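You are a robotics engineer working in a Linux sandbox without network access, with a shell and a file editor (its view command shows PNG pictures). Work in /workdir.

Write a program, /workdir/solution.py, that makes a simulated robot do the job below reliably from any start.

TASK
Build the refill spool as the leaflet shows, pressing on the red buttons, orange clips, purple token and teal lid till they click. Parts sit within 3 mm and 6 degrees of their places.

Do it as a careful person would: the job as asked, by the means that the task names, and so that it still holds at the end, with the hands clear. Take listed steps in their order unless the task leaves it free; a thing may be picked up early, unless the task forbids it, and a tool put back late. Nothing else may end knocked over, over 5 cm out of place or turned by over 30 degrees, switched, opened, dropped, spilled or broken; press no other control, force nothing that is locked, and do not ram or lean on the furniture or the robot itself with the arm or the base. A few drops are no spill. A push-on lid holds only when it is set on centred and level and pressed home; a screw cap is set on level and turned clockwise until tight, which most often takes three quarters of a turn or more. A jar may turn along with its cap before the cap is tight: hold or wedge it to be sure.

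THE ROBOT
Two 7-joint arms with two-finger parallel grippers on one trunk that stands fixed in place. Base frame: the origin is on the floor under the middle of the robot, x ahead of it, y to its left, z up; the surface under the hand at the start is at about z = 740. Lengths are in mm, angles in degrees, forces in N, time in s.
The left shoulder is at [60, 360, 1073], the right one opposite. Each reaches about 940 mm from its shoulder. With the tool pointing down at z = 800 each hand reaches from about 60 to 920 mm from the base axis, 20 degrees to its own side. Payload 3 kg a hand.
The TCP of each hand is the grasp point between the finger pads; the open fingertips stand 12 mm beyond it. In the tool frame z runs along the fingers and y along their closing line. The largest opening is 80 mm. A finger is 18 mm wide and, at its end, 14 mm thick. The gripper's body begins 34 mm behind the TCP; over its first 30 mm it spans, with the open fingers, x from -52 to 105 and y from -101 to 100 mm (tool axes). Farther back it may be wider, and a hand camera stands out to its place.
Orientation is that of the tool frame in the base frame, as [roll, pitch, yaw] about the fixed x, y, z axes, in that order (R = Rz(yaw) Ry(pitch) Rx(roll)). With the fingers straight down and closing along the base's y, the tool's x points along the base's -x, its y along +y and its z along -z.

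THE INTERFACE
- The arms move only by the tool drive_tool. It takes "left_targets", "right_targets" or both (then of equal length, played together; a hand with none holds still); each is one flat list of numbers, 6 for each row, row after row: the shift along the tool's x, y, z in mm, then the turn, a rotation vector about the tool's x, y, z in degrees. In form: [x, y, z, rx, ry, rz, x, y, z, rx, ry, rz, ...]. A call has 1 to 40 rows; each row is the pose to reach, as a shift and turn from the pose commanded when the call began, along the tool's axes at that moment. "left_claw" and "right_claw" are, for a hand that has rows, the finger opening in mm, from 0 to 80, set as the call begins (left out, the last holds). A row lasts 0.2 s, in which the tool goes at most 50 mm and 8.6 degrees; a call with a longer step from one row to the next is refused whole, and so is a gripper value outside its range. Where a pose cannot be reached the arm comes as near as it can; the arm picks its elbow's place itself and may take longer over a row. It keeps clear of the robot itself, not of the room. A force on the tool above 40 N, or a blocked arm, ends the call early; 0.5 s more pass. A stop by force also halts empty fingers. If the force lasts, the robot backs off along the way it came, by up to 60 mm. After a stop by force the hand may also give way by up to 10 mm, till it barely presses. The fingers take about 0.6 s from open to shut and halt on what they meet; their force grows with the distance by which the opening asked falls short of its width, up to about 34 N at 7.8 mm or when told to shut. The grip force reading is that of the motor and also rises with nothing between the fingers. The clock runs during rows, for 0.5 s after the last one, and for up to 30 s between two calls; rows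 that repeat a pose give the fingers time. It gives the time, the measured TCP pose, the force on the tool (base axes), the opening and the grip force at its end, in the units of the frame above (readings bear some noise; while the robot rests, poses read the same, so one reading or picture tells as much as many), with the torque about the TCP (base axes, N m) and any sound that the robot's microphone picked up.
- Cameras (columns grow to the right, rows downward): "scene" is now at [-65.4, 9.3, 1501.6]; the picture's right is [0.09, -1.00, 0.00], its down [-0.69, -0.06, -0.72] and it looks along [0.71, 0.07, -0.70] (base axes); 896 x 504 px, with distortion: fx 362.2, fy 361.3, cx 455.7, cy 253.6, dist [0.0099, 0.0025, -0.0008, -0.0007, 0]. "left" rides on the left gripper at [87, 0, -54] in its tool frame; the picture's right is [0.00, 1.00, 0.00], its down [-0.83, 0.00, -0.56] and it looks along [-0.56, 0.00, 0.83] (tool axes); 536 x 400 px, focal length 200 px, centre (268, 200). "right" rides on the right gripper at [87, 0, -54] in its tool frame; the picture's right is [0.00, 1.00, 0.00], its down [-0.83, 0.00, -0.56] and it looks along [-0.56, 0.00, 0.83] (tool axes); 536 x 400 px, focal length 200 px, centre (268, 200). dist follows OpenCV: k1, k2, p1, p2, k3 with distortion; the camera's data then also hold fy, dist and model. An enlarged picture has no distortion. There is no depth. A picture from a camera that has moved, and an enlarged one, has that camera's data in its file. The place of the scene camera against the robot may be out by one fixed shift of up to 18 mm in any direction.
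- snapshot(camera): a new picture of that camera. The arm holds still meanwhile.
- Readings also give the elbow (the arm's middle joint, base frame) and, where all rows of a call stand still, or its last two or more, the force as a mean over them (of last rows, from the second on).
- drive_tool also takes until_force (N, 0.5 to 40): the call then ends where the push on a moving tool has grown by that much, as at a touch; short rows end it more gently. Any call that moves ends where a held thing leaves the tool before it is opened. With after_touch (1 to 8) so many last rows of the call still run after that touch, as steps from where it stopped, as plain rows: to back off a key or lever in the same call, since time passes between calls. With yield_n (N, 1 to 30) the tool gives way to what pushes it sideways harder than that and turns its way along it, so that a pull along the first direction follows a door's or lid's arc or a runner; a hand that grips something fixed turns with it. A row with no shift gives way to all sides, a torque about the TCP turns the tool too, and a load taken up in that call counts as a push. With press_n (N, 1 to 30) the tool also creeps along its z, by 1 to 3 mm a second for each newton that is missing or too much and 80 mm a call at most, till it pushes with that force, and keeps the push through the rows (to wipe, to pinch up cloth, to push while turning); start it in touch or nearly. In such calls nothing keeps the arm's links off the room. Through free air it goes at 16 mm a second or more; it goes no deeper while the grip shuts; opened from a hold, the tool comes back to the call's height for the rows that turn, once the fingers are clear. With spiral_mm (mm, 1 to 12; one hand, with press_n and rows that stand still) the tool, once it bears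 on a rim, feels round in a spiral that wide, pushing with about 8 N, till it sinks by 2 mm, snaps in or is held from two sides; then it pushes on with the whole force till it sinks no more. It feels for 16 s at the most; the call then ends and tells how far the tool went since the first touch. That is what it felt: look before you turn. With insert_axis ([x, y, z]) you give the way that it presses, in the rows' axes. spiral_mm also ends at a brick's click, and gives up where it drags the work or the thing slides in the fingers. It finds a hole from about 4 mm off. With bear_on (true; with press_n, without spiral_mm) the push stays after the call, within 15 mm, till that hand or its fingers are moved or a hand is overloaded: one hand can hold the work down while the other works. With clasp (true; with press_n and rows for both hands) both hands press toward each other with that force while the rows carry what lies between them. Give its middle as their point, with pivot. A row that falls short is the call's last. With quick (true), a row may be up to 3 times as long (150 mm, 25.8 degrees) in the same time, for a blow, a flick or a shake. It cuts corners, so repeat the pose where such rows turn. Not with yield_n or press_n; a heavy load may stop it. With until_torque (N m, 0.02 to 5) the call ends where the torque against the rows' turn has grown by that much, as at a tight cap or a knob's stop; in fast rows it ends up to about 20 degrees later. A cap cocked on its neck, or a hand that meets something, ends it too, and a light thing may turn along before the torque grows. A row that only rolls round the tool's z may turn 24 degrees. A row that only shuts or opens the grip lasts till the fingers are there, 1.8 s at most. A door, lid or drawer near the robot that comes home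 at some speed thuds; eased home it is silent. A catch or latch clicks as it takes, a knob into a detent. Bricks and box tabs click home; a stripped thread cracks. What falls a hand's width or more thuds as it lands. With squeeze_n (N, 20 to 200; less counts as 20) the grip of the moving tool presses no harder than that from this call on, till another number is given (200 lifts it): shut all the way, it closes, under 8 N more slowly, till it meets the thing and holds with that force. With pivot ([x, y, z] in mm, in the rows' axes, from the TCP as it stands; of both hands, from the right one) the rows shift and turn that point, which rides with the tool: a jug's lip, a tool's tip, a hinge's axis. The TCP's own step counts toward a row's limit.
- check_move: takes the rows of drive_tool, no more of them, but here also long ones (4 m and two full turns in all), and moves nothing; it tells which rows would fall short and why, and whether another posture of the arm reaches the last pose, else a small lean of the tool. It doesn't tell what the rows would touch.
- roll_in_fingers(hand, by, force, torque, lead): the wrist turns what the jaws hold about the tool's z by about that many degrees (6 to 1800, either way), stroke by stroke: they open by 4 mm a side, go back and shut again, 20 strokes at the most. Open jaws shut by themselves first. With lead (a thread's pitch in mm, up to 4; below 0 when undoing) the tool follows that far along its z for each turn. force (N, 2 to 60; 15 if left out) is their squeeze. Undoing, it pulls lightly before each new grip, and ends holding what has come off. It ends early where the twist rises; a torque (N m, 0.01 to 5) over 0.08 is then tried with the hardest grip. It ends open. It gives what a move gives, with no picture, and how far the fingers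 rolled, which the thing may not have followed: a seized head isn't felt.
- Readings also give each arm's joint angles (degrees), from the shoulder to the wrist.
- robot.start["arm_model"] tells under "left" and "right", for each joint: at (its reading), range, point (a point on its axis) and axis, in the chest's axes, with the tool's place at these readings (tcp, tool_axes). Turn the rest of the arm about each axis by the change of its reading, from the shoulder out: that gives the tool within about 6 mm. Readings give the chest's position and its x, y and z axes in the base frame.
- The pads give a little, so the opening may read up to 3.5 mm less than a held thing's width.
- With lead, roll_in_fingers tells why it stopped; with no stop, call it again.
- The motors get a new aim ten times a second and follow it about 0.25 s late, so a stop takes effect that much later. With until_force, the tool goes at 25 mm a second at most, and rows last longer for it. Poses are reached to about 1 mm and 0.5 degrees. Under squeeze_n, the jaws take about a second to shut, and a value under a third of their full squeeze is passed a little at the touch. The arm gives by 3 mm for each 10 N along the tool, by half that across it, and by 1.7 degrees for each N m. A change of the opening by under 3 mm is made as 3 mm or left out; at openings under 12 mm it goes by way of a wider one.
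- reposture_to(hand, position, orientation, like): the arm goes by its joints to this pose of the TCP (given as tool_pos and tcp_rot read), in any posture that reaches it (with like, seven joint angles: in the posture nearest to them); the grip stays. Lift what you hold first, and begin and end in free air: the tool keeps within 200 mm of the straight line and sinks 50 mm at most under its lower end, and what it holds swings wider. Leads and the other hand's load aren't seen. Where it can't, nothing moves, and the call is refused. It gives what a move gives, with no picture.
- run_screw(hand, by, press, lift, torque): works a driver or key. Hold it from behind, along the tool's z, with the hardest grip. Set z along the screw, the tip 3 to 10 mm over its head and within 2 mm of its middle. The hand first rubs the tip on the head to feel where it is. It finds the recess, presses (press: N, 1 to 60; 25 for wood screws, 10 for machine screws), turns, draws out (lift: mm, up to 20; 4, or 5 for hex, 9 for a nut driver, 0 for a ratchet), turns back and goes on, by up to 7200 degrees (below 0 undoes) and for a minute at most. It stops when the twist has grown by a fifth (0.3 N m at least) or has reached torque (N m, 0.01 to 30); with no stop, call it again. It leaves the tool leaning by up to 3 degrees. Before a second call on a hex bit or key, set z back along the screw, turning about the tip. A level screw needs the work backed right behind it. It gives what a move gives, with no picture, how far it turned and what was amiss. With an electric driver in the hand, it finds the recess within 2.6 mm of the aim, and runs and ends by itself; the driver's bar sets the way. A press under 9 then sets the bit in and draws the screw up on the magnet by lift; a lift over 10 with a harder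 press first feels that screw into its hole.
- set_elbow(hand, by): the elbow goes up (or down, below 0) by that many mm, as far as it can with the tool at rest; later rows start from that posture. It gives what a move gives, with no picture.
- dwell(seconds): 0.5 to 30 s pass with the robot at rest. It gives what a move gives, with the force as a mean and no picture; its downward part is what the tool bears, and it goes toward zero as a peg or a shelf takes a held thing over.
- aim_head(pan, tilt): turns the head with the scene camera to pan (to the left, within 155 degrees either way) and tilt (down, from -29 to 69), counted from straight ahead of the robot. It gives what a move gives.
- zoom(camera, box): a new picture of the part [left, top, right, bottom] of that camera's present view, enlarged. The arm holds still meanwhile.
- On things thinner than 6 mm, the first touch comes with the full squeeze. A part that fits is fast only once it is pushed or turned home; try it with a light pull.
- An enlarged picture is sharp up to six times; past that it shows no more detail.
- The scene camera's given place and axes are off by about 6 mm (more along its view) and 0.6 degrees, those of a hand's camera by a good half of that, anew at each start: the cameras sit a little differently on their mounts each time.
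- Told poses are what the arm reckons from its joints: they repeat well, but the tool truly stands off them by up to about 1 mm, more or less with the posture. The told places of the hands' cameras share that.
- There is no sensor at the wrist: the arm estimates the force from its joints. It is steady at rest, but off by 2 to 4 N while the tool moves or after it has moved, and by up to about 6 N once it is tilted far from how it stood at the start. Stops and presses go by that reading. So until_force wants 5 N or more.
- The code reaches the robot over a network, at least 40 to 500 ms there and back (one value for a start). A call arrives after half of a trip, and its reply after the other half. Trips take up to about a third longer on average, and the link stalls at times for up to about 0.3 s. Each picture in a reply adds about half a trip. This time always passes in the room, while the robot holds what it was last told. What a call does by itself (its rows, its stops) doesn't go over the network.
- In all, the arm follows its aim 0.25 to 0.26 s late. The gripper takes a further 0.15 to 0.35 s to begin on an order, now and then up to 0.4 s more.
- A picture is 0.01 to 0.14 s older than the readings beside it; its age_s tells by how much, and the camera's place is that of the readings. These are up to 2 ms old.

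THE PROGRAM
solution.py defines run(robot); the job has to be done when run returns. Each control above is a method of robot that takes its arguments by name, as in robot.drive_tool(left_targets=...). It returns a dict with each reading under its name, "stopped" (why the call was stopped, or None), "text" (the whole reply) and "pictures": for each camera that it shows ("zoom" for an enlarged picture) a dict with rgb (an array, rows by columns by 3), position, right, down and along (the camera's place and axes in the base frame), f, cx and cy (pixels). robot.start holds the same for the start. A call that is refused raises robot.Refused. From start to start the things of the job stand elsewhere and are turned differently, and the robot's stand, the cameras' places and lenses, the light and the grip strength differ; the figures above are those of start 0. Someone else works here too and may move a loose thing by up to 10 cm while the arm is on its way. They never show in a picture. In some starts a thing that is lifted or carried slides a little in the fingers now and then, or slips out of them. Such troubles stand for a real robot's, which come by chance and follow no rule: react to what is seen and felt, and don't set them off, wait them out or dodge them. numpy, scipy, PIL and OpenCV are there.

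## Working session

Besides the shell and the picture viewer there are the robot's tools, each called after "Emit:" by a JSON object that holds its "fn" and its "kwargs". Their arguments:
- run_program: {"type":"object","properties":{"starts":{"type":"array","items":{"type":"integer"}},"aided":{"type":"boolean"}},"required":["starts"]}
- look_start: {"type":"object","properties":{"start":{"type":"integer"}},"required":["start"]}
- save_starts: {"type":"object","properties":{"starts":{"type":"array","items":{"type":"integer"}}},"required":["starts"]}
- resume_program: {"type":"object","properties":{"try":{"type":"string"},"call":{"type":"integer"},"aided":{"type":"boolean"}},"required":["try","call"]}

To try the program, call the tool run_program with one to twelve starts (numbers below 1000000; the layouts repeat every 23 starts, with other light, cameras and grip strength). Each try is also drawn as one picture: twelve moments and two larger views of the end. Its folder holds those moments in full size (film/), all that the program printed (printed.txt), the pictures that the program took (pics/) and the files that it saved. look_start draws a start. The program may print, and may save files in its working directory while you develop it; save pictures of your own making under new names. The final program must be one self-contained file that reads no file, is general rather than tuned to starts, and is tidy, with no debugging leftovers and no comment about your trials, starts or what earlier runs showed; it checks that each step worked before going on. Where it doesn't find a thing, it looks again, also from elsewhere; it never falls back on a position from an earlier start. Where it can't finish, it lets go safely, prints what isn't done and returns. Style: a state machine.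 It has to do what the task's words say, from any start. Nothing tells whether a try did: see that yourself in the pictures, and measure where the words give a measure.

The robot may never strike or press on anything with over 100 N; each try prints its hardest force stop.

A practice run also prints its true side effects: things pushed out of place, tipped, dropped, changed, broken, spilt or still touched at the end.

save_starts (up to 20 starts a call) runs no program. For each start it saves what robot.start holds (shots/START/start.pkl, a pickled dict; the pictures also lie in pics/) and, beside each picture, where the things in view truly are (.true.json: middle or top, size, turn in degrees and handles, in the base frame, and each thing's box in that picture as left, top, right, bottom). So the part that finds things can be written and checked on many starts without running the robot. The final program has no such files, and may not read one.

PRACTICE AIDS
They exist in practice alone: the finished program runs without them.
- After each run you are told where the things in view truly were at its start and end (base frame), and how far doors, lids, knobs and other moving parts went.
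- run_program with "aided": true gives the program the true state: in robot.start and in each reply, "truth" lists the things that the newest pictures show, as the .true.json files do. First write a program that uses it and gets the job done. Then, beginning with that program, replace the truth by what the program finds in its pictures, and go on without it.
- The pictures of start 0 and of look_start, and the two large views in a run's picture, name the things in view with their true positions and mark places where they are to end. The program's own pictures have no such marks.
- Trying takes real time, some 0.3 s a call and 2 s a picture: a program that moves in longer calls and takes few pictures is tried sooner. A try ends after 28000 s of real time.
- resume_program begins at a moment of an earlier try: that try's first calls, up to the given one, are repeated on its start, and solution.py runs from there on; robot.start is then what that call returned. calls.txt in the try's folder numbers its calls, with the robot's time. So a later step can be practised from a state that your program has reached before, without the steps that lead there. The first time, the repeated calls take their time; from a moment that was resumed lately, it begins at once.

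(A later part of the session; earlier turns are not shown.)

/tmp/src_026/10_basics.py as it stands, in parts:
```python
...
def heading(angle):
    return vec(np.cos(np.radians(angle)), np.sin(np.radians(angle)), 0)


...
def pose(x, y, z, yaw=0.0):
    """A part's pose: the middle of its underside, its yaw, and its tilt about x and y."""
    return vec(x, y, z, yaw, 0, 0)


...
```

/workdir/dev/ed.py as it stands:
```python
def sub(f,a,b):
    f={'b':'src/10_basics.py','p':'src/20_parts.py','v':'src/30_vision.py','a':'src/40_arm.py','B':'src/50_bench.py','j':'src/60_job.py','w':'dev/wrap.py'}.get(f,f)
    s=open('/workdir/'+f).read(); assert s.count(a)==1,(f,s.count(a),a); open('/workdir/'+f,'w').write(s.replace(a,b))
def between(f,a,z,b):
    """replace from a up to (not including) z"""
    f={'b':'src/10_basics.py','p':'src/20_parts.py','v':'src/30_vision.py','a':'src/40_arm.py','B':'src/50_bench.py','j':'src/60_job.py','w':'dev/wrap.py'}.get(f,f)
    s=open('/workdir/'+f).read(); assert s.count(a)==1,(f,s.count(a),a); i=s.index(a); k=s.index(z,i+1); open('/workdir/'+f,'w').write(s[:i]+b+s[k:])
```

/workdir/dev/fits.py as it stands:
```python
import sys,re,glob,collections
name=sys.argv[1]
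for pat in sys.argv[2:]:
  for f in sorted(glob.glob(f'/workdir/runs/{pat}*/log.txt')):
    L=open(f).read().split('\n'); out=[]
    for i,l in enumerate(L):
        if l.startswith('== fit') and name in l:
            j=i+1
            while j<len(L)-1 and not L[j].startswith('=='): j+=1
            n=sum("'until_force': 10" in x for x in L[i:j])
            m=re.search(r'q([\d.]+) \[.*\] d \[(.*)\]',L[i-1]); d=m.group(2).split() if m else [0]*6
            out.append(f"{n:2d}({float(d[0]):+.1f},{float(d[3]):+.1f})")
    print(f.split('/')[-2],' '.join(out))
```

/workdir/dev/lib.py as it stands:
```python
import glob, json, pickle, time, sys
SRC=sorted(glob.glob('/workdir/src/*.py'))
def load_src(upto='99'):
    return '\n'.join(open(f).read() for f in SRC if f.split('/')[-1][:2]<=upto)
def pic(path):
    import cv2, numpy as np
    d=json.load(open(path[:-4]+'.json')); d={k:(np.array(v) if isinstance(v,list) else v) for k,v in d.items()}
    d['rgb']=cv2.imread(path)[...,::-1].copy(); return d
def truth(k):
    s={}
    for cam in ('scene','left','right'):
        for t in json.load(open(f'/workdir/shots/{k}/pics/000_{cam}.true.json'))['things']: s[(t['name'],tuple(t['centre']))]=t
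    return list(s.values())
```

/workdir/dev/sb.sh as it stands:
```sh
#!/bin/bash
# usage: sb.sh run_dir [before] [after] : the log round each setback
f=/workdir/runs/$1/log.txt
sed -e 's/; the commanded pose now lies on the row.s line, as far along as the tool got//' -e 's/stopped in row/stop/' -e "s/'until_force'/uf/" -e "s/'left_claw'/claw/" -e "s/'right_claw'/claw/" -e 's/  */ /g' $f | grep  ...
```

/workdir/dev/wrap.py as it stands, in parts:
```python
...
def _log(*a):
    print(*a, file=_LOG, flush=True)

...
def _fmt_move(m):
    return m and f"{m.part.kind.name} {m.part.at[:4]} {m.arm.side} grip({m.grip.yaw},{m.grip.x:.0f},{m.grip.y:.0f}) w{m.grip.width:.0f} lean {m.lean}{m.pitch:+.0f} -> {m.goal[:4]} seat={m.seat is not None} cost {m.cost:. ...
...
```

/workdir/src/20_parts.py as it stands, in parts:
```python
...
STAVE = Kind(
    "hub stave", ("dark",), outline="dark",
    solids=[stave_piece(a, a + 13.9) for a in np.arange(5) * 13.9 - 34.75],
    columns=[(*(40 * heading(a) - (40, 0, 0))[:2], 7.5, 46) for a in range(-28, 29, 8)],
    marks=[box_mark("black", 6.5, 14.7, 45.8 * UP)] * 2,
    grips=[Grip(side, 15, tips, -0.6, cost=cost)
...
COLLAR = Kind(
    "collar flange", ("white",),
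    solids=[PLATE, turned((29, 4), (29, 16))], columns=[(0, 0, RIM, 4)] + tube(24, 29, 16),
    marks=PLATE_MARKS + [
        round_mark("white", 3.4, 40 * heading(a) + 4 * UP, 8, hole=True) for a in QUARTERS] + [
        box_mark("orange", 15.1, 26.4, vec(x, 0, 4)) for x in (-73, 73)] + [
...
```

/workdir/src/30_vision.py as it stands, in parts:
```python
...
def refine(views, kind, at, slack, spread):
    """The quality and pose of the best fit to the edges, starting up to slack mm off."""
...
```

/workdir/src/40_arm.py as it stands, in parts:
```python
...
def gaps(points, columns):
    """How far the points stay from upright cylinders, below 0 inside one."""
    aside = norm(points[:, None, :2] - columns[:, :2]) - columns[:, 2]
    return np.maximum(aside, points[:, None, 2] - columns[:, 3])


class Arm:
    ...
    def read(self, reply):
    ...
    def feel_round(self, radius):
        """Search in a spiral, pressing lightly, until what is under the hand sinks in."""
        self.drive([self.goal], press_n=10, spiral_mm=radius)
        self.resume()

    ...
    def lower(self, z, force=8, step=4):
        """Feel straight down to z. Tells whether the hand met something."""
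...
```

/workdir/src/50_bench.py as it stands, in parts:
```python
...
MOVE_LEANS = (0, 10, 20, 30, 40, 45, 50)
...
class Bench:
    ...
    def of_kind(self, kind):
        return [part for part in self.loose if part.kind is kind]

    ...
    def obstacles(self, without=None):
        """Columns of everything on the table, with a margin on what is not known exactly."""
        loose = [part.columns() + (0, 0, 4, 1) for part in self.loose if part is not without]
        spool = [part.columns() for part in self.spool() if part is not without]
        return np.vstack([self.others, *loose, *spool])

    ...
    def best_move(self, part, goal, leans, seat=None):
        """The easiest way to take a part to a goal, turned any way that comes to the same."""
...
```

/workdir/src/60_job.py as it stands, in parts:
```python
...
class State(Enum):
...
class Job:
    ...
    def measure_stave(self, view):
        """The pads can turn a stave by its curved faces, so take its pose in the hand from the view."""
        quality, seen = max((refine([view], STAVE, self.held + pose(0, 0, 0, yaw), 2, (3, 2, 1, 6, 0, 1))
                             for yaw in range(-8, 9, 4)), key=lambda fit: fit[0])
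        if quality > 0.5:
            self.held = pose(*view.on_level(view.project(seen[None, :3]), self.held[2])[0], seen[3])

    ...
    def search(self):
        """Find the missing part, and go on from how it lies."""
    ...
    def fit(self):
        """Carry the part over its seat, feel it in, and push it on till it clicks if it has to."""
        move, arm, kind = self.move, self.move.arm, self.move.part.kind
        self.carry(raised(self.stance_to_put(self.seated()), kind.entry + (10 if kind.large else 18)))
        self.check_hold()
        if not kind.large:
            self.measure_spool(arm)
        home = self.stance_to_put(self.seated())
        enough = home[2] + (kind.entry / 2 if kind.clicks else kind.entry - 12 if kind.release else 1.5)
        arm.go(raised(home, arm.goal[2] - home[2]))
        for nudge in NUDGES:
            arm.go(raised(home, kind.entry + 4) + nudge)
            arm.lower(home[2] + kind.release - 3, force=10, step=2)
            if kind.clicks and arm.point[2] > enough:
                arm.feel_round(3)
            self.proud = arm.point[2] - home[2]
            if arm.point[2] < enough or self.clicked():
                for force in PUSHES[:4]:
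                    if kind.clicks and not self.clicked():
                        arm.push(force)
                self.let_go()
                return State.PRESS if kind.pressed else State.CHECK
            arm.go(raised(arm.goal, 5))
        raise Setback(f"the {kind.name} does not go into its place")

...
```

```bash
cd /workdir && grep -v "  orient" runs/028_start76/log.txt | grep "calibrate" | cut -c1-170; W=170 dev/sb.sh 028_start57 3 14 | head -90
```

```text
  calibrate: [-3.92 -5.83 15.63 -0.25  0.22 -0.27] q0.89 [array([837.69, 108.47, 740.  , -95.27]), array([ 843.08, -120.23,  740.  ,  263.78])] 
  calibrate: [ 6.28  2.36  1.57  0.23 -0.23  0.1 ] q0.99 [array([821.78, 107.04, 740.9 , -94.86])] 
  calibrate: [-2.75  3.06  0.56  0.05  0.47 -0.16] q0.98 [array([ 829.85, -121.01,  740.9 ,  264.43])] 
  calibrate: [ 5.94  5.99  7.24 -0.13 -0.17 -0.73] q0.86 [array([821.78, 107.04, 740.9 , -94.86]), array([ 829.85, -121.01,  740.9 ,  264.43])] 
 #11 t33 r n16 [ 380.4 -550.3 1000.1] yaw-179.9 F [-0.5 1.4 -1.9] w 79.6 el1390 
 feel_table: 740.30 
 #12 t36 l n16 [690.3 107.9 920.4] yaw158.5 F [-1.2 -0.3 0.6] w 80.1 el1298 
 SETBACK the post flange is not where it was seen
== recover #13 t36 
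 #14 t38 r n0 {'seconds': 0.5} [ 380.8 -550.3 1000.1] yaw-179.9 F [ 0.6 1.4 -2.8] w 79.6 el1390 
 #15 t39 r n0 {'seconds': 0.5} [ 380.8 -550.3 1000.1] yaw-179.9 F [ 0.8 1.1 -2.9] w 79.6 el1390 
== measure #15 t39 
 #16 t43 l n16 [ 382.5 551.6 1001.7] yaw179.9 F [ 0. -0.9 -0.3] w 80.1 el1392 
 orient: post flange q0.90 [ 795.07 -153.9 740.14 4.33] 
 orient: post flange q1.00 [811.68 135.76 739.36 -23.72] 
 orient: collar flange q0.82 [ 795.03 -153.87 740.15 274.36] 
 orient: collar flange q0.51 [811.6 135.74 739.46 66.28] 
 calibrate: [ 4.82 7.52 5.77 0.45 -0.25 0.35] q0.83 [array([ 810.74, 136.02, 740.3 , -113.77]), array([ 794.76, -153.71, 740.3 , 274.33])] 
 orient: refill coil q0.92 [782.12 319.75 740.3 -6.55] 
 orient: drier sleeve q1.00 [728.93 500.52 740.3 0. ] 
 orient: vented lid q0.99 [ 887.24 -336.64 740.3 -10.21] 
 orient: silica gel cartridge q0.87 [932.37 491.26 740.3 0. ] 
--
 route: lift [78. 32. 15. 15. 15. 15. 53. 77. 80.] len 381 of 317 
 #166 t306 l n7 [721.7 441.1 863.4] yaw1.4 F [-2.1 -0.4 -1.7] w 15.2 el1283 
 #167 t308 l n27 [633.3 305.3 800.6] yaw67.6 F [-1.4 -0.3 -0.8] w 0.0 el1301 stop 12 (left hand): the held thing left the tool; the commanded pose is now the measured one
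 SETBACK a part has slipped out of the left hand
== recover #167 t308 hub stave
 #168 t310 r n0 {'seconds': 0.5} [ 379.8 -549.5 999.9] yaw179.7 F [ 1. -1.2 -1.4] w 79.6 el1390 
 #169 t311 r n0 {'seconds': 0.5} [ 379.8 -549.5 999.9] yaw179.7 F [ 1. -1.3 -1.3] w 79.6 el1390 
 #170 t312 l n1 {claw: 31.0} [633.3 305.2 800.5] yaw67.5 F [-2.1 -1. -0.4] w 31.0 el1301 
== survey #170 t312 hub stave
== search #170 t312 
 #171 t314 l n6 [633. 305.6 890.1] yaw67.5 F [-2.3 -1.5 -0.1] w 31.0 el1342 
 #172 t318 l n18 [ 379.4 549.5 1000.3] yaw179.8 F [-0.2 -2.5 0.3] w 31.0 el1383 
 #173 t319 l n0 {'hand': 'left', 'position': [380.0, 550.0, 1000.0], 'orientation': [180, 0, 180], 'like': [-12, -27, -20, 156, -12, 50, -22]} [380.2 549.5 999.8] yaw179.
 locate: spool q1.00 [ 710.41 88.57 740.6 -113.5 ] d [-0.24 0.18 0. 0.3 ] 
 leads: [[630.0, 351.0, 763.0], [795.0, 337.0, 763.0], [969.0, 86.0, 763.0]] 
 vantages: left [[656.0, 396.0, 913.0, 60.0, 0.0], [585.0, 377.0, 913.0, 150.0, 0.0], [604.0, 307.0, 913.0, 240.0, 0.0]] 
 #176 t324 l n19 {claw: 80.0} [656.1 397.2 913.4] yaw60.1 F [-1.4 -1. 0.5] w 79.9 el1341 
 #178 t328 l n15 {claw: 80.0} [584.9 378.3 913.1] yaw149.9 F [-0.8 -1.1 -0.9] w 79.9 el1370 
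--
 route: lift [15. 15. 15. 15. 15. 36. 69. 82. 84.] len 428 of 418 
 #400 t660 l n4 [731.1 507.4 822.1] yaw135.1 F [-1.8 -1.6 0.4] w 54.8 el1249 
 #401 t663 l n19 [681. 299.3 822.6] yaw130.9 F [-1.4 0.4 1.3] w 44.9 el1290 stop 9 (left hand): the held thing left the tool; the commanded pose is now the measured one
 SETBACK a part has slipped out of the left hand
== recover #401 t663 drier sleeve
 #402 t664 r n0 {'seconds': 0.5} [ 379.9 -549.7 999.9] yaw179.9 F [-0.1 1.1 -1.6] w 79.6 el1388 
 #403 t665 r n0 {'seconds': 0.5} [ 379.9 -549.8 999.9] yaw179.9 F [ 0.1 1. -1.6] w 79.6 el1388 
 #404 t666 l n1 {claw: 72.0} [680.9 299.1 822.3] yaw130.8 F [-1.4 -1.2 0. ] w 72.2 el1289 
== survey #404 t666 drier sleeve
== search #404 t666 
 #405 t668 l n5 [680.8 298.9 890.7] yaw130.8 F [-1.6 0.1 0.2] w 72.2 el1319 
 #406 t671 l n13 [379.1 549.5 999.4] yaw-179.9 F [ 1.5 -1.5 0.3] w 72.2 el1393 
 locate: spool q0.76 [ 710.01 89.99 740.6 -113.04] d [-0.58 0.02 0. 0.33] 
 leads: [[699.0, 384.0, 769.0]] 
 vantages: left [[751.0, 384.0, 919.0, 0.0, 0.0], [699.0, 435.0, 919.0, 90.0, 0.0], [647.0, 384.0, 919.0, 180.0, 0.0]] 
 #409 t677 l n27 {claw: 80.0} [750.4 383.8 918.3] yaw-0.1 F [-4.5 -0.3 1.1] w 80.1 el1287 
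 #411 t681 l n15 {claw: 80.0} [699.1 435.3 918.4] yaw90.2 F [-0.1 -1.5 1.8] w 80.1 el1319 
 #413 t685 l n15 {claw: 80.0} [647.1 384. 918.9] yaw-179.9 F [-0.6 0.7 1.7] w 80.1 el1346 
```

```bash
cd /workdir && python3 - <<'E'
exec(open('dev/ed.py').read())
sub('j','''        quality, seen = max((refine([view], STAVE, self.held + pose(0, 0, 0, yaw), 2, (3, 2, 1, 6, 0, 1))
                             for yaw in range(-8, 9, 4)), key=lambda fit: fit[0])
''','''        fits = [refine([view], STAVE, self.held + pose(0, 0, 0, yaw), 2, (3, 2, 1, 6, 0, 1))
                for yaw in range(-8, 9, 4)]
        quality, seen = max(fits, key=lambda fit: fit[0])
''')
E
grep -h "plan: State.PICK collar" runs/0[12]*/log.txt | grep -o "lean [-0-9]*.*seat=[A-Za-z]*" | awk '{print $2,$NF}' | sort | uniq -c; python3 dev/fits.py cartridge 027 028 | grep -v "  1(" ; cat dev/x_drop.py dev/build.py
```

```text
      2 -10+15 seat=False
      7 -6 seat=True
      7 -6+0 seat=True
     16 0 seat=True
     34 0+0 seat=True
      1 10-10 seat=False
      1 5-10 seat=False
027_start69  3(-0.1,+0.0)
027_start70  2(-0.5,+0.0)
027_start75  2(+0.0,+0.0)
027_start76 
028_start76  2(+0.4,+0.0)
028_start93 10(-0.3,+0.0)
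028_start98  2(+0.1,+0.0)

# experiment: let go of each part once, somewhere on its way to the spool
_rng = np.random.default_rng(int(_tm.time() * 1000) % 99991)
_dropped = {}
_carry = Job.carry
def _drop_carry(job, end):
    move, arm = job.move, job.move.arm; kind = move.part.kind
    if move.seat and _dropped.get(kind, 0) < 1 + (kind in (STAVE, BUTTON)) and _rng.random() < _CHANCE:
        _dropped[kind] = _dropped.get(kind, 0) + 1
        way = job.bench.route(move, job.held, end)
        d = norm(way[:, :2] - job.bench.base.at[:2]); near = np.flatnonzero(d < 110 + kind.radius)
        k = max(2, _rng.integers(near[0] if len(near) else 2, len(way) + 1))
        arm.go(way[0], step=30); arm.follow(way[1:k], step=30)
        _log("DROP", kind.name, "at", job.in_hand()[:3] - job.bench.base.at[:3], "k", k)
        arm.set_fingers(move.opening()); arm.slipped = True
        raise Setback("test drop")
    _carry(job, end)
Job.carry = _drop_carry
_CHANCE = 0.5
"""python3 dev/build.py [clean | dev [run_dir call]]"""
exec(open('/workdir/dev/lib.py').read())
src=''.join(open(f).read() for f in SRC)
if sys.argv[1:2]!=['clean']:
    blob=None
    if len(sys.argv)>3:
        d=pickle.load(open(f'{sys.argv[2]}/state_{sys.argv[3]}.pkl','rb'))[1]
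        whole=pickle.load(open('/workdir/shots/%s/start.pkl'%sys.argv[4],'rb'))['pictures']['scene'] if len(sys.argv)>4 else pickle.load(open('/workdir/shots/%d/start.pkl'%int(sys.argv[2].split('start')[1].split('_')[0]),'rb'))['pictures']['scene']
        blob=pickle.dumps((d,{k:v for k,v in whole.items() if k!='rgb'},int(sys.argv[3])))
    src+=open('/workdir/dev/wrap.py').read()+f'\n_RESUME = {blob!r}\n'
import os
if os.environ.get('X'): src+=open(os.environ['X']).read()
open('/workdir/solution.py','w').write(src)
compile(src,'solution.py','exec'); print('built',len(src.split('\n')),'lines')
```

```bash
cd /workdir && python3 - <<'E'
import re
L=open('runs/028_start93/log.txt').read().split('\n')
i=[k for k,l in enumerate(L) if l.startswith('== fit') and 'cartridge' in l][0]
for l in L[i-12:i+62]:
    if 'zoom' not in l: print(re.sub(r' +',' ',l.split('; the comm')[0])[:150])
E
```

```text
== pick #492 t891 silica gel cartridge
 #493 t896 l n14 {'left_claw': 30.0} [819.6 464.5 890.4] yaw134.8 F [-0.5 1.2 2.2] w 29.6 el1202 
 #494 t897 l n4 [819.6 464.8 870.7] yaw134.8 F [0.7 1.2 1.6] w 29.6 el1194 
 locate: silica gel cartridge q0.78 [814.83 464.9 740.5 0. ] d [-4.49 -0.28 0. 0. ] 
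 #496 t899 l n5 [814.7 464.8 817.7] yaw134.8 F [-0.6 0.6 1.4] w 29.6 el1174 
 refine: silica gel cartridge q0.80 [815.05 464.63 740.5 0. 0. 0. ] d [ 0.22 -0.28 0. 0. 0. 0. ] 
 #498 t902 l n6 {'until_force': 8} [814.5 465.1 796. ] yaw134.8 F [-1.2 2.1 0.5] w 29.6 el1161 
 #499 t903 l n1 {'left_claw': 0.0} [814.5 465.1 795.9] yaw134.8 F [-1. 2. 0.2] w 12.6 el1161 
 refine: silica gel cartridge q0.71 [ -0.65 -0.42 -55.23 -134.8 0. -0.16] d [-0.28 -0.42 0.17 0. 0. -0.16] 
== fit #500 t903 silica gel cartridge
 route: lift [15. 15. 15. 15. 15. 37. 69. 91. 94.] len 424 of 403 
 #501 t905 l n4 [815.1 465.1 811. ] yaw134.8 F [0.1 0.4 1. ] w 12.6 el1169 
 #502 t910 l n19 [706. 77.5 890.1] yaw128.8 F [-0.2 2.4 2.6] w 12.6 el1267 
 stayed: q0.71
 stayed: q0.64
 locate: spool q0.91 [706.36 76.89 740.5 -66.26] d [ 0.13 -0.13 0. -0.01] 
 #505 t912 l n4 [706.1 77.6 890. ] yaw128.8 F [-0.2 2.5 2.5] w 12.6 el1267 
 #506 t914 l n4 [706. 77.8 877. ] yaw128.3 F [0.2 1.8 2.5] w 12.6 el1262 
 #507 t917 l n21 {'until_force': 10} [706.8 76.6 860.9] yaw128.3 F [-0.9 2.6 1.8] w 12.6 el1254 stopped in row 13 (left hand): FORCE
 #508 t919 l n13 {'until_force': 10} [706.6 76.8 860.9] yaw128.3 F [-1.6 2.7 2. ] w 12.6 el1254 stopped in row 4 (left hand): FORCE
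 #509 t920 l n4 [706.7 76.6 865.3] yaw128.3 F [-0.2 2.7 1. ] w 12.6 el1256 
 #510 t922 l n4 [706.7 77.2 876.4] yaw128.3 F [-0.3 1.5 1.7] w 12.6 el1261 
 #511 t925 l n20 {'until_force': 10} [707.4 76.7 860.9] yaw128.3 F [-0.5 2.3 2.5] w 12.6 el1253 stopped in row 12 (left hand): FORCE
 #512 t926 l n13 {'until_force': 10} [707.5 76.7 860.8] yaw128.3 F [-0.1 2.9 2.7] w 12.6 el1253 stopped in row 5 (left hand): FORCE
 #513 t928 l n4 [707.2 76.7 865.6] yaw128.3 F [-0.1 3.3 1.1] w 12.6 el1255 
 #514 t930 l n4 [706.5 77.7 876.2] yaw128.3 F [-0.8 0.1 2. ] w 12.6 el1261 
 #515 t933 l n20 {'until_force': 10} [706.7 77.4 860.5] yaw128.3 F [0. 1.7 2.1] w 12.9 el1254 stopped in row 13 (left hand): FORCE
 #516 t934 l n13 {'until_force': 10} [706.6 77.3 860.5] yaw128.3 F [-0.4 1.6 2.4] w 12.9 el1254 stopped in row 4 (left hand): FORCE
 #517 t936 l n4 [706.3 78.4 865.2] yaw128.3 F [1. 1.3 0.1] w 12.9 el1256 
 #518 t938 l n4 [705. 77.5 876.3] yaw128.3 F [1.9 1.4 0. ] w 12.9 el1262 
 #519 t941 l n20 {'until_force': 10} [705.7 77.1 860.5] yaw128.3 F [-1.3 2.1 1.9] w 12.9 el1254 stopped in row 12 (left hand): FORCE
 #520 t942 l n13 {'until_force': 10} [705.6 76.8 860.5] yaw128.3 F [-0.5 2.5 2. ] w 12.9 el1254 stopped in row 5 (left hand): FORCE
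 #521 t944 l n4 [705.6 76.7 865.6] yaw128.3 F [-1.1 1.6 0.4] w 12.9 el1257 
 #522 t945 l n4 [705.4 75.7 876.2] yaw128.3 F [-1.2 2.8 1.6] w 12.9 el1261 
 #523 t949 l n20 {'until_force': 10} [706.9 76.2 860.3] yaw128.7 F [-0.9 2.5 2.8] w 12.9 el1253 stopped in row 12 (left hand): FORCE
 #524 t950 l n12 {'until_force': 10} [706.6 76. 860.3] yaw128.6 F [-0.5 2.6 3.2] w 12.9 el1253 stopped in row 4 (left hand): FORCE
 #525 t952 l n1 {'left_claw': 24.0} [706.5 76.8 860.6] yaw128.6 F [-1.1 2.8 3.2] w 23.8 el1254 
 #526 t953 l n5 [706.1 76.2 900.4] yaw128.6 F [-0.3 1.1 0.6] w 23.8 el1270 
 fit: proud 46.9 
== press #526 t953 silica gel cartridge
 #527 t955 l n4 {'left_claw': 0.0} [706.1 77.2 880. ] yaw128.6 F [-0.1 2.9 0.9] w 0.0 el1263 
 #528 t957 l n33 {'until_force': 8} [706.9 76.7 870.8] yaw128.6 F [-2. 2.2 2.6] w 0.0 el1258 stopped in row 8 (left hand): FORCE
 #529 t959 l n28 {'until_force': 8} [707.1 76.7 870.8] yaw128.6 F [-1.9 0.8 2. ] w 0.0 el1258 stopped in row 4 (left hand): FORCE
 #530 t961 l n15 {'until_force': 15} [707.2 76.6 870.6] yaw128.6 F [-0.4 1.9 2.7] w 0.0 el1258 stopped in row 6 (left hand): FORCE
 #531 t962 l n1 [706.1 77.6 870.5] yaw128.6 F [0.3 1.3 2.6] w 0.0 el1260 
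 #532 t965 l n15 {'until_force': 22} [706.2 77.2 840.2] yaw128.6 F [-0.1 1.6 1.8] w 0.0 el1245 
 #533 t966 l n1 [706.2 77.2 840.3] yaw128.6 F [0. 1.4 1.6] w 0.0 el1245 
 #534 t970 l n15 {'until_force': 22} [708.9 75.6 823.5] yaw128.6 F [0.2 2.8 2.6] w 0.0 el1235 stopped in row 15 (left hand): FORCE
 #535 t971 l n1 [708.9 75.6 823.5] yaw128.6 F [-0.2 2.8 2.1] w 0.0 el1235 
 #536 t973 l n5 [709. 75.5 853. ] yaw128.6 F [0.4 2.2 2.4] w 0.0 el1249 
== check #536 t973 silica gel cartridge
 #537 t974 l n4 {'left_claw': 80.0} [705.9 75.7 886. ] yaw128.6 F [-0.1 1.3 1.7] w 79.6 el1266 
 locate: spool q0.95 [706.87 76.25 740.5 -66.25] d [ 0.5 -0.64 0. 0.01] 
 refine: silica gel cartridge q0.74 [708.28 75.45 758. -6.25 0. 0. ] d [ 1.41 -0.8 0. 0. 0. 0. ] 
== survey #539 t974 silica gel cartridge
 #540 t977 l n4 [705.8 76. 890.5] yaw128.6 F [-1.9 1.1 1.6] w 79.6 el1268 
 #541 t981 l n17 [378.4 550. 997.6] yaw180.0 F [0.5 0.9 0. ] w 79.6 el1389 
 locate: spool q0.71 [706.84 76.87 740.5 -66.86] d [-0.02 0.62 0. -0.61] 
 take_stock: lid(918,-306,-32) toke(623,-298,0) clip(693,-252,95) clip(613,-161,103) 
 map_table: 382 tops [400.] 
== plan #543 t981 
 plan: State.PICK vented lid [ 917.97 -306.19 740.5 -32.08] right grip(15,0,0) w56 lean 30+0 -> [ 815. -300. 740.5 -32.08] seat=False cost 25.5 
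== pick #543 t981 vented lid
 #544 t988 r n26 [ 828.2 -310.4 890.1] yaw-17.2 F [-0.2 -0.5 -2.5] w 79.9 el1253 
 #545 t990 r n5 {'right_claw': 72.0} [ 914.7 -304.5 890.4] yaw-17.2 F [ 0.2 0.3 -1.7] w 72.1 el1162 
```

```bash
cd /workdir && python3 - <<'E'
import re,glob,collections
for name in ('cartridge','coil','sleeve','flange'):
  out=[]
  for f in sorted(glob.glob('runs/0[12]*/log.txt')):
    L=open(f).read().split('\n')
    t=[float(l.split()[1]) for l in L if 'feel_table:' in l]
    if not t: continue
    for i,l in enumerate(L):
        if l.startswith('== fit') and name in l:
            j=i+1
            while j<len(L)-1 and not L[j].startswith('=='): j+=1
            zs=[float(re.search(r'\[ *([\d.]+) +([-\d.]+) +([\d.]+) *\] yaw',x).group(3))-t[-1] for x in L[i:j] if "'until_force': 10" in x and 'FORCE' in x]
            forces=[]
            if L[j].startswith('== press'):
                k=j+1
                while k<len(L)-1 and not L[k].startswith('=='): k+=1
                forces=[int(m) for x in L[j:k] for m in re.findall(r"'until_force': (\d+)",x) if int(m)>10]
            if zs or forces: out.append((f.split('/')[1][:3]+'_'+f.split('start')[1].split('/')[0],[round(z,1) for z in zs[:1]+zs[-1:]],forces))
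  print(name,len(out),out)
E
```

```text
cartridge 13 [('018_1', [119.4, 114.9], [15, 22]), ('018_5', [124.0, 124.0], [15, 22]), ('019_4', [125.6, 119.3], [15, 22, 22, 30, 30, 38, 38]), ('019_6', [120.1, 114.1], [15, 22]), ('019_7', [], [15, 22, 22, 30, 30, 38, 38]), ('020_28', [126.1, 120.9], [15, 22]), ('027_69', [115.8, 112.4], [15, 22]), ('027_70', [120.6, 120.2], [15, 22, 22, 30]), ('027_75', [118.6, 118.6], [15, 22]), ('028_76', [104.7, 103.8], [15, 22]), ('028_92', [], [15, 22]), ('028_93', [120.4, 119.8], [15, 22, 22]), ('028_98', [119.6, 119.5], [15, 22, 22, 30])]
coil 3 [('019_2', [61.8, 61.8], []), ('020_28', [62.0, 62.0], []), ('020_7', [63.3, 63.3], [])]
sleeve 1 [('010_0', [78.6, 122.2], [])]
flange 4 [('018_1', [67.0, 67.0], []), ('019_3', [79.5, 83.2], []), ('020_24', [82.2, 82.2], []), ('025_34', [78.7, 78.7], [])]
```

```bash
cd /workdir && python3 - <<'E'
exec(open('dev/ed.py').read())
sub('j','''                arm.feel_round(3)
''','''                arm.feel_round(3)
            elif kind.release and enough < arm.point[2] < home[2] + kind.entry - 4:
                arm.lower(enough - 8, force=22, step=2)     # it has entered, but is a tight fit
''')
import re,glob,collections
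res=collections.defaultdict(collections.Counter)
for f in sorted(glob.glob('runs/02[3-8]*/log.txt')):
    L=open(f).read().split('\n'); cur=None; mx=0; n=0
    for l in L:
        if l.startswith('== fit'): cur=l.split()[-1]; mx=0; n=0
        elif l.startswith('== ') and cur and not l.startswith('== press'):
            if l.startswith('== check'): res[cur][(mx,n)]+=1
            cur=None
        elif cur:
            for m in re.findall(r"'until_force': (\d+)",l):
                if int(m)>10: mx=max(mx,int(m)); n+=1
for k,v in res.items(): print(k,sorted(v.items()))
E
cat > dev/x_far.py <<'E'

# experiment: first put the collar far out, as if it had been left there
_plan = Job.plan
_done = []
def _far_plan(job):
    b = job.bench
    if not _done:
        collar = b.of_kind(COLLAR)[0]
        for r in (889, 885, 880, 870):
            for a in (19, 15, 11, 7, 3):
                goal = pose(*(job.arms[1].shoulder + r * heading(a))[:2], b.table, collar.at[3])
                if gaps(goal[None, :3], b.obstacles(without=collar)).min() > 90:
                    job.move = b.best_move(collar, goal, MOVE_LEANS)
                    if job.move:
                        _done.append(1); _log("FAR", _fmt_move(job.move)); return State.PICK
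        _done.append(0)
    if any(p.kind is COLLAR for p in b.fitted): return State.DONE
    return _plan(job)
Job.plan = _far_plan
E
X=dev/x_far.py python3 dev/build.py dev
```

```text
stave [((0, 0), 145)]
coil [((0, 0), 36)]
flange [((0, 0), 35)]
button [((0, 0), 5), ((15, 1), 49), ((22, 2), 41), ((22, 3), 16), ((30, 4), 19), ((30, 6), 2)]
sleeve [((0, 0), 32)]
cartridge [((0, 0), 24), ((22, 2), 4), ((22, 3), 1), ((30, 4), 2)]
lid [((15, 1), 29), ((22, 2), 1)]
token [((0, 0), 23), ((15, 1), 7)]
clip [((0, 0), 1), ((15, 1), 43), ((22, 2), 15), ((22, 3), 2), ((30, 4), 1)]
built 2023 lines
```

```bash
cd /workdir && ls && ls runs | tail -20 && cat dev/x_far.py && wc -l src/* solution.py
```

```text
dev
pics
runs
shots
solution.py
src
start0
027_start73
027_start74
027_start75
027_start76
027_start77
027_start78
027_start79
027_start80
028_start56
028_start57
028_start74
028_start76
028_start78
028_start92
028_start93
028_start94
028_start95
028_start96
028_start97
028_start98

# experiment: first put the collar far out, as if it had been left there
_plan = Job.plan
_done = []
def _far_plan(job):
    b = job.bench
    if not _done:
        collar = b.of_kind(COLLAR)[0]
        for r in (889, 885, 880, 870):
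            for a in (19, 15, 11, 7, 3):
                goal = pose(*(job.arms[1].shoulder + r * heading(a))[:2], b.table, collar.at[3])
                if gaps(goal[None, :3], b.obstacles(without=collar)).min() > 90:
                    job.move = b.best_move(collar, goal, MOVE_LEANS)
                    if job.move:
                        _done.append(1); _log("FAR", _fmt_move(job.move)); return State.PICK
        _done.append(0)
    if any(p.kind is COLLAR for p in b.fitted): return State.DONE
    return _plan(job)
Job.plan = _far_plan
   103 src/10_basics.py
   261 src/20_parts.py
   388 src/30_vision.py
   234 src/40_arm.py
   432 src/50_bench.py
   478 src/60_job.py
  2022 solution.py
  3918 total
```

```bash
cd /workdir && cat src/10_basics.py src/20_parts.py
```

```text
"""Build the refill spool as its leaflet shows.

A state machine takes the parts in the leaflet's order. Each part is found with the
scene camera, measured with a hand camera, carried to the spool, felt into its place,
pressed where it has to click, and checked. Lengths are in mm, angles in degrees.
"""
from contextlib import suppress
from copy import copy
from dataclasses import dataclass, field, replace
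from enum import Enum, auto
from itertools import product

import cv2
import numpy as np
from scipy.spatial.transform import Rotation

UP = np.array([0.0, 0.0, 1.0])
WORK_AREA = np.array([[500, -480], [1050, 660]])    # corners of what the hands can get at


class Setback(Exception):
    """Something did not go as planned; the job looks again and makes a new plan."""


# ---------------------------------------------------------------- geometry

def vec(*values):
    return np.array(values, float)


def norm(vectors):
    return np.linalg.norm(vectors, axis=-1)


def heading(angle):
    return vec(np.cos(np.radians(angle)), np.sin(np.radians(angle)), 0)


def bearing(vector):
    return np.degrees(np.arctan2(vector[1], vector[0]))


def wrap(angle, period=360):
    return (angle + period / 2) % period - period / 2


def spin(yaw):
    cos, sin, _ = heading(yaw)
    return np.array([[cos, -sin, 0], [sin, cos, 0], [0, 0, 1]])


def turn(rotvec):
    return cv2.Rodrigues(np.radians(np.asarray(rotvec, float)))[0]


def turn_between(first, second):
    return Rotation.from_matrix(first.T @ second).as_rotvec(degrees=True)


def pose(x, y, z, yaw=0.0):
    """A part's pose: the middle of its underside, its yaw, and its tilt about x and y."""
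    return vec(x, y, z, yaw, 0, 0)


def attitude(at):
    return turn([at[4], at[5], 0]) @ spin(at[3])


def place(points, at):
    """Points of a part's own frame in the base frame."""
    return points @ attitude(at).T + at[:3]


def compose(at, relative):
    """A pose in the frame of an upright one, in the base frame."""
    tilt = spin(at[3])[:2, :2] @ relative[4:]
    return vec(*(at[:3] + spin(at[3]) @ relative[:3]), at[3] + relative[3], *tilt)


def relative_to(at, other):
    return compose(pose(0, 0, 0, -at[3]), other - pose(*at[:3]))


def tool_axes(yaw, lean=0.0):
    """Fingers down, camera toward yaw; a lean swings the fingers toward the camera's side."""
    return spin(yaw) @ np.diag([1.0, -1.0, -1.0]) @ turn([0, lean, 0])


def adjust(misses, values, prior, spread, scale):
    """Robust least squares: the values, within about spread of prior, that miss the least."""
    free = np.flatnonzero(spread)
    pull = 1 / np.asarray(spread, float)[free] ** 2
    values = values.copy()
    for _ in range(4):
        miss = misses(values)
        slope = np.column_stack([(misses(values + step) - miss) * 1e3
                                 for step in np.eye(len(values))[free] / 1e3])
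        weighted = slope.T / (scale ** 2 + miss ** 2)
        values[free] -= np.linalg.solve(weighted @ slope + np.diag(pull),
                                        weighted @ miss + pull * (values - prior)[free])
    return values


# ---------------------------------------------------------------- the parts

# Weights of red, green and blue under which an edge of that colour is a step of about 1.
TINTS = {
    "white": vec(1, 0, 0) / 60,
    "dark": vec(0, 0, -1) / 30,
    "black": vec(-1, -1, -1) / 60,
    "red": vec(2, -1, -1) / 80,
    "orange": vec(1, 0, -1) / 40,
    "teal": vec(-1, 4, -3) / 90,
    "purple": vec(1, -2, 1) / 60,
}
QUARTERS = (0, 90, 180, 270)
DIAGONALS = (45, 135, 225, 315)
ALL_ROUND = tuple(range(0, 360, 15))


def ring(radius, z=0.0, count=48):
    return np.array([radius * heading(a) + z * UP for a in np.arange(count) * 360 / count])


def turned(*profile):
    return np.vstack([ring(radius, z) for radius, z in profile])


def block(xs, ys, zs):
    return np.array(list(product(xs, ys, zs)), float)


def tube(inner, outer, top):
    return [(x, y, 0.55 * (outer - inner), top) for x, y, _ in ring((inner + outer) / 2, 0, 32)]


def mark(tint, points, outward, facing=UP):
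    """Rows of a point on an edge, the way that its tint falls, its face's normal, and the tint."""
    return np.hstack(np.broadcast_arrays(points, outward, facing, TINTS[tint]))


def round_mark(tint, radius, centre, count, hole=False, facing=UP):
    outward = ring(1, 0, count)
    return mark(tint, centre + radius * outward, -outward if hole else outward, facing)


def box_mark(tint, length, width, centre, yaw=0.0, hole=False):
    outward = np.repeat(ring(1, 0, 4), 6, axis=0)
    along = np.cross(UP, outward) * np.tile(np.linspace(-0.75, 0.75, 6), 4)[:, None]
    points = (outward + along) * (length / 2, width / 2, 0)
    return mark(tint, points @ spin(yaw).T + centre, outward @ spin(yaw + 180 * hole).T)


@dataclass(frozen=True)
class Grip:
    """A way to hold a part, in its own frame; the fingers close square to yaw."""
    yaw: float
    width: float
    tips: float
    x: float = 0.0
    y: float = 0.0
    cost: float = 0.0


def wall_grips(angles, radius, width, tips):
    return [Grip(angle + side, width, tips, *(radius * heading(angle))[:2])
            for angle in angles for side in (-90, 90)]


@dataclass(eq=False)
class Kind:
    name: str
    colours: tuple
    solids: list              # convex pieces, as their corners
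    columns: list             # (x, y, radius, top) of upright cylinders that cover it
    grips: list
    entry: float              # height over its seat at which it meets what guides it
    table_grips: list = None  # deeper or freer ones that serve only to move it about the table
    outline: str = None       # tint of its outline, where that is sharp
    marks: list = field(default_factory=list)
    symmetry: float = 0       # turn after which it looks the same; 0 if it is round
    oblong: bool = False      # whether its outline shows how it is turned
    reversible: bool = False  # whether it is the same upside down
    release: float = 0        # height over its seat at which the fingers have to let go
    press_radius: float = 0   # how far from its middle the fingertips can press on it
    clicks: bool = False

    def __post_init__(self):
        self.corners = np.vstack(self.solids)
        self.middle = (self.corners.min(0) + self.corners.max(0)) / 2
        self.height = self.corners[:, 2].max()
        self.radius = norm(self.corners[:, :2]).max()
        self.large = self.radius > 50
        self.berth = 6 if self.height > 15 else 24      # room that it needs beside the spool
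        self.pressed = self.clicks or self.release > 0
        self.span = norm(self.corners - self.middle).max()
        self.table_grips = self.table_grips or self.grips
        self.marks = np.vstack([np.empty((0, 12)), *self.marks])


def pin_hole(tint):
    return round_mark(tint, 3.3, 0.3 * UP, 24, hole=True, facing=-UP)


def stave_piece(first, last):
    return np.array([radius * heading(angle) + (-40, 0, z) for radius in (33.3, 47.1)
                     for angle in np.linspace(first, last, 3) for z in (0, 45.8)])


RIM = 88                                                  # radius of the flanges
PLATE = turned((RIM, 0), (RIM, 4))
PLATE_MARKS = [round_mark("white", RIM, 3.3 * UP, 96)] + [
    round_mark("white", 6.2, 66 * heading(a) + 4 * UP, 16, hole=True) for a in DIAGONALS]
CLIP_FRAME = block((-7.55, 7.55), (-13.2, 13.2), [0])     # printed round a clip's seat
BETWEEN_PINS = [angle + off for angle in DIAGONALS for off in (0, -15, 15)]

BASE = Kind(
    "post flange", ("white",),
    solids=[PLATE] + [block((37, 43), (-7, 7), (4, 62)) @ spin(a) for a in QUARTERS],
    columns=[(0, 0, RIM, 4)] + [(*(40 * heading(a))[:2], 7, 62) for a in QUARTERS],
    marks=PLATE_MARKS + [round_mark("white", 25.75, 4 * UP, 24, hole=True)],
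    grips=wall_grips(QUARTERS, 40, 6, 28), symmetry=90, entry=0)
STAVE = Kind(
    "hub stave", ("dark",), outline="dark",
    solids=[stave_piece(a, a + 13.9) for a in np.arange(5) * 13.9 - 34.75],
    columns=[(*(40 * heading(a) - (40, 0, 0))[:2], 7.5, 46) for a in range(-28, 29, 8)],
    marks=[box_mark("black", 6.5, 14.7, 45.8 * UP)] * 2,
    grips=[Grip(side, 15, tips, -0.6, cost=cost)
           for side in (-90, 90) for tips, cost in ((24, 0), (33, 2))],
    symmetry=360, oblong=True, reversible=True, entry=58)
COIL = Kind(
    "refill coil", ("purple", "white"), outline="purple",
    solids=[turned((76, 0), (77.5, 1.5), (77.5, 42.5), (76, 44))], columns=[(0, 0, 78, 44)],
    marks=[round_mark("purple", 50.5, 44 * UP, 96, hole=True)] + [
        box_mark("white", 26, 9, 64 * heading(a) + 44 * UP, a)[np.r_[6:12, 18:24]]
        for a in DIAGONALS],
    grips=wall_grips(BETWEEN_PINS, 62.7, 30.5, 26),
    symmetry=90, reversible=True, entry=46, release=22, press_radius=63)
COLLAR = Kind(
    "collar flange", ("white",),
    solids=[PLATE, turned((29, 4), (29, 16))], columns=[(0, 0, RIM, 4)] + tube(24, 29, 16),
    marks=PLATE_MARKS + [
        round_mark("white", 3.4, 40 * heading(a) + 4 * UP, 8, hole=True) for a in QUARTERS] + [
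        box_mark("orange", 15.1, 26.4, vec(x, 0, 4)) for x in (-73, 73)] + [
        box_mark("orange", 12, 23.3, vec(x, 0, 4), hole=True) for x in (-73, 73)] + [
        round_mark("white", 13.15, vec(0, -70, 4), 16, hole=True),
        round_mark("white", 11.85, vec(0, -70, 4), 16)],
    grips=[Grip(a, 58, 6) for a in BETWEEN_PINS], table_grips=[Grip(a, 58, 6) for a in ALL_ROUND],
    symmetry=360, entry=12)
BUTTON = Kind(
    "lock button", ("red",), outline="red",
    solids=[turned((7.5, 0), (7.5, 11), (5.5, 13))], columns=[(0, 0, 7.5, 13)],
    marks=[pin_hole("red")],
    grips=[Grip(a, 15, 2.5) for a in ALL_ROUND], entry=8, clicks=True)
SLEEVE = Kind(
    "drier sleeve", ("teal",), outline="teal",
    solids=[turned((25.3, 0), (25.3, 52)), turned((28, 52), (28, 61.2), (27.3, 61.9))],
    columns=tube(22.5, 28, 62),
    grips=[Grip(a, 56, 54.5) for a in ALL_ROUND], table_grips=[Grip(a, 56, 46) for a in ALL_ROUND],
    entry=52)
CARTRIDGE = Kind(
    "silica gel cartridge", ("orange", "white"),
    solids=[turned((21.5, 0), (21.5, 41), (20.8, 41.7)), turned((7, 41), (7, 52), (6, 53))],
    columns=[(0, 0, 21.1, 41), (0, 0, 7, 53)],
    marks=[mark("orange", ring(21.3, 5, 64), -UP, ring(1, 0, 64)),
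           mark("orange", ring(21.3, 36.2, 64), UP, ring(1, 0, 64)),
           round_mark("white", 21.2, 41.3 * UP, 32), round_mark("white", 6.1, 53 * UP, 16),
           round_mark("orange", 20, 0 * UP, 48, facing=-UP)],
    grips=[Grip(a, 14, 43.5) for a in ALL_ROUND], table_grips=[Grip(a, 42, 22) for a in ALL_ROUND],
    entry=59, release=26)
LID = Kind(
    "vented lid", ("teal",), outline="teal",
    solids=[turned((21.5, 0), (21.5, 4)), turned((28, 4), (28, 12), (27, 13))],
    columns=[(0, 0, 28, 13)],
    marks=[round_mark("teal", 1.9, 9 * heading(a) + 13 * UP, 6, hole=True)
           for a in range(0, 360, 60)],
    grips=[Grip(a, 56, 5) for a in ALL_ROUND], table_grips=[Grip(a, 56, 2.5) for a in ALL_ROUND],
    symmetry=60, entry=4, clicks=True)
TOKEN = Kind(
    "purple token", ("purple",), outline="purple",
    solids=[turned((12.1, 0), (12.1, 8.2), (10.1, 10.2))], columns=[(0, 0, 12, 10)],
    marks=[pin_hole("purple")],
    grips=[Grip(a, 24, 2.5) for a in ALL_ROUND], entry=6, clicks=True)
CLIP = Kind(
    "strand clip", ("orange",), outline="red",
    solids=[block((-5.8, 5.8), (-11.8, 11.8), (0.2, 7))] + [
        block((-5.8, 5.8), (side, 11.8 * side), (6, 12.8)) for side in (-1, 1)],
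    columns=[(0, y, 7.5, 13) for y in (-6, 0, 6)],
    marks=[pin_hole("red")] + [
        mark("red", block(np.linspace(-5, 5, 12), [side], [12.8]), vec(0, -side, 0))
        for side in (-1, 1)],
    grips=[Grip(a, 12 if a % 180 else 24, 2.5) for a in QUARTERS],
    symmetry=180, oblong=True, entry=6, clicks=True)

# The leaflet's steps: each kind with its seats, in the frame of the post flange.
LEAFLET = [
    (STAVE, [pose(*(40 * heading(a))[:2], 4, a) for a in QUARTERS]),
    (COIL, [pose(0, 0, 4)]),
    (COLLAR, [pose(0, 0, 50)]),
    (BUTTON, [pose(*(40 * heading(a))[:2], 54) for a in QUARTERS]),
    (SLEEVE, [pose(0, 0, 14)]),
    (CARTRIDGE, [pose(0, 0, 17.5)]),
    (LID, [pose(0, 0, 72)]),
    (TOKEN, [pose(0, -70, 54)]),
    (CLIP, [pose(-73, 0, 54), pose(73, 0, 54)]),
]


@dataclass(eq=False)
class Part:
    kind: Kind
    at: np.ndarray

    def solids(self):
        return [place(solid, self.at) for solid in self.kind.solids]

    def middle(self):
        return place(self.kind.middle, self.at)

    def tilt(self):
        return abs(wrap(norm(self.at[4:])))

    def columns(self):
        if self.tilt() > 5:
            corners, middle = place(self.kind.corners, self.at), self.middle()[:2]
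            return np.array([(*middle, norm(corners[:, :2] - middle).max(), corners[:, 2].max())])
        own = np.array(self.kind.columns, float)
        tops = place(own[:, [0, 1, 3]], self.at)
        return np.c_[tops[:, :2], own[:, 2], tops[:, 2]]

    def level_grips(self, off_centre):
        """The grips that close along a level line, however the part lies or leans."""
        kind, axes = self.kind, attitude(self.at)
        leeway = 0.7 * kind.radius if kind.oblong else 7
        asides = np.linspace(-leeway, leeway, 7) if off_centre else [0]
        lines = [(heading(grip.yaw + 90), grip.width,
                  vec(grip.x, grip.y, grip.tips + 6) if kind.large else kind.middle)
                 for grip in kind.table_grips]
        if not kind.large:
            lines += [(line, np.ptp(kind.corners @ line), kind.middle)
                      for line in (UP, -UP, heading(90), heading(-90))]
        bottom = place(kind.corners, self.at)[:, 2].min()
        for (line, width, point), aside in product(lines, asides):
            slope, yaw = abs((axes @ line)[2]), bearing(axes @ line) - 90
            sink = min(6, place(point, self.at)[2] - bottom - 2)
            x, y, tips = point + (aside * heading(yaw) - sink * UP) @ axes
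            if slope < 0.45:
                yield Grip(yaw - self.at[3], width, tips, x, y, 150 * slope ** 2 + abs(aside))


def assembly(fitted):
    """The post flange with the parts that are fitted to it, as one kind to look for."""
    parts = [Part(BASE, pose(0, 0, 0))] + fitted
    kinds = [part.kind for part in parts]
    marks = [np.c_[place(part.kind.marks[:, :3], part.at),
                   part.kind.marks[:, 3:6] @ spin(part.at[3]).T, part.kind.marks[:, 6:]]
             for part in parts if part.kind in (BASE, COLLAR)]
    pins = [turned((3, 50), (3, 60.7), (1.7, 62))[::3] + 40 * heading(a) for a in QUARTERS]
    pins_stand_out = COIL in kinds and COLLAR not in kinds
    return Kind("spool", ("white",), solids=pins, outline="white" if pins_stand_out else None,
                columns=np.vstack([part.columns() for part in parts]), marks=marks,
                grips=[], entry=0, symmetry=360 if COLLAR in kinds else 90)
```

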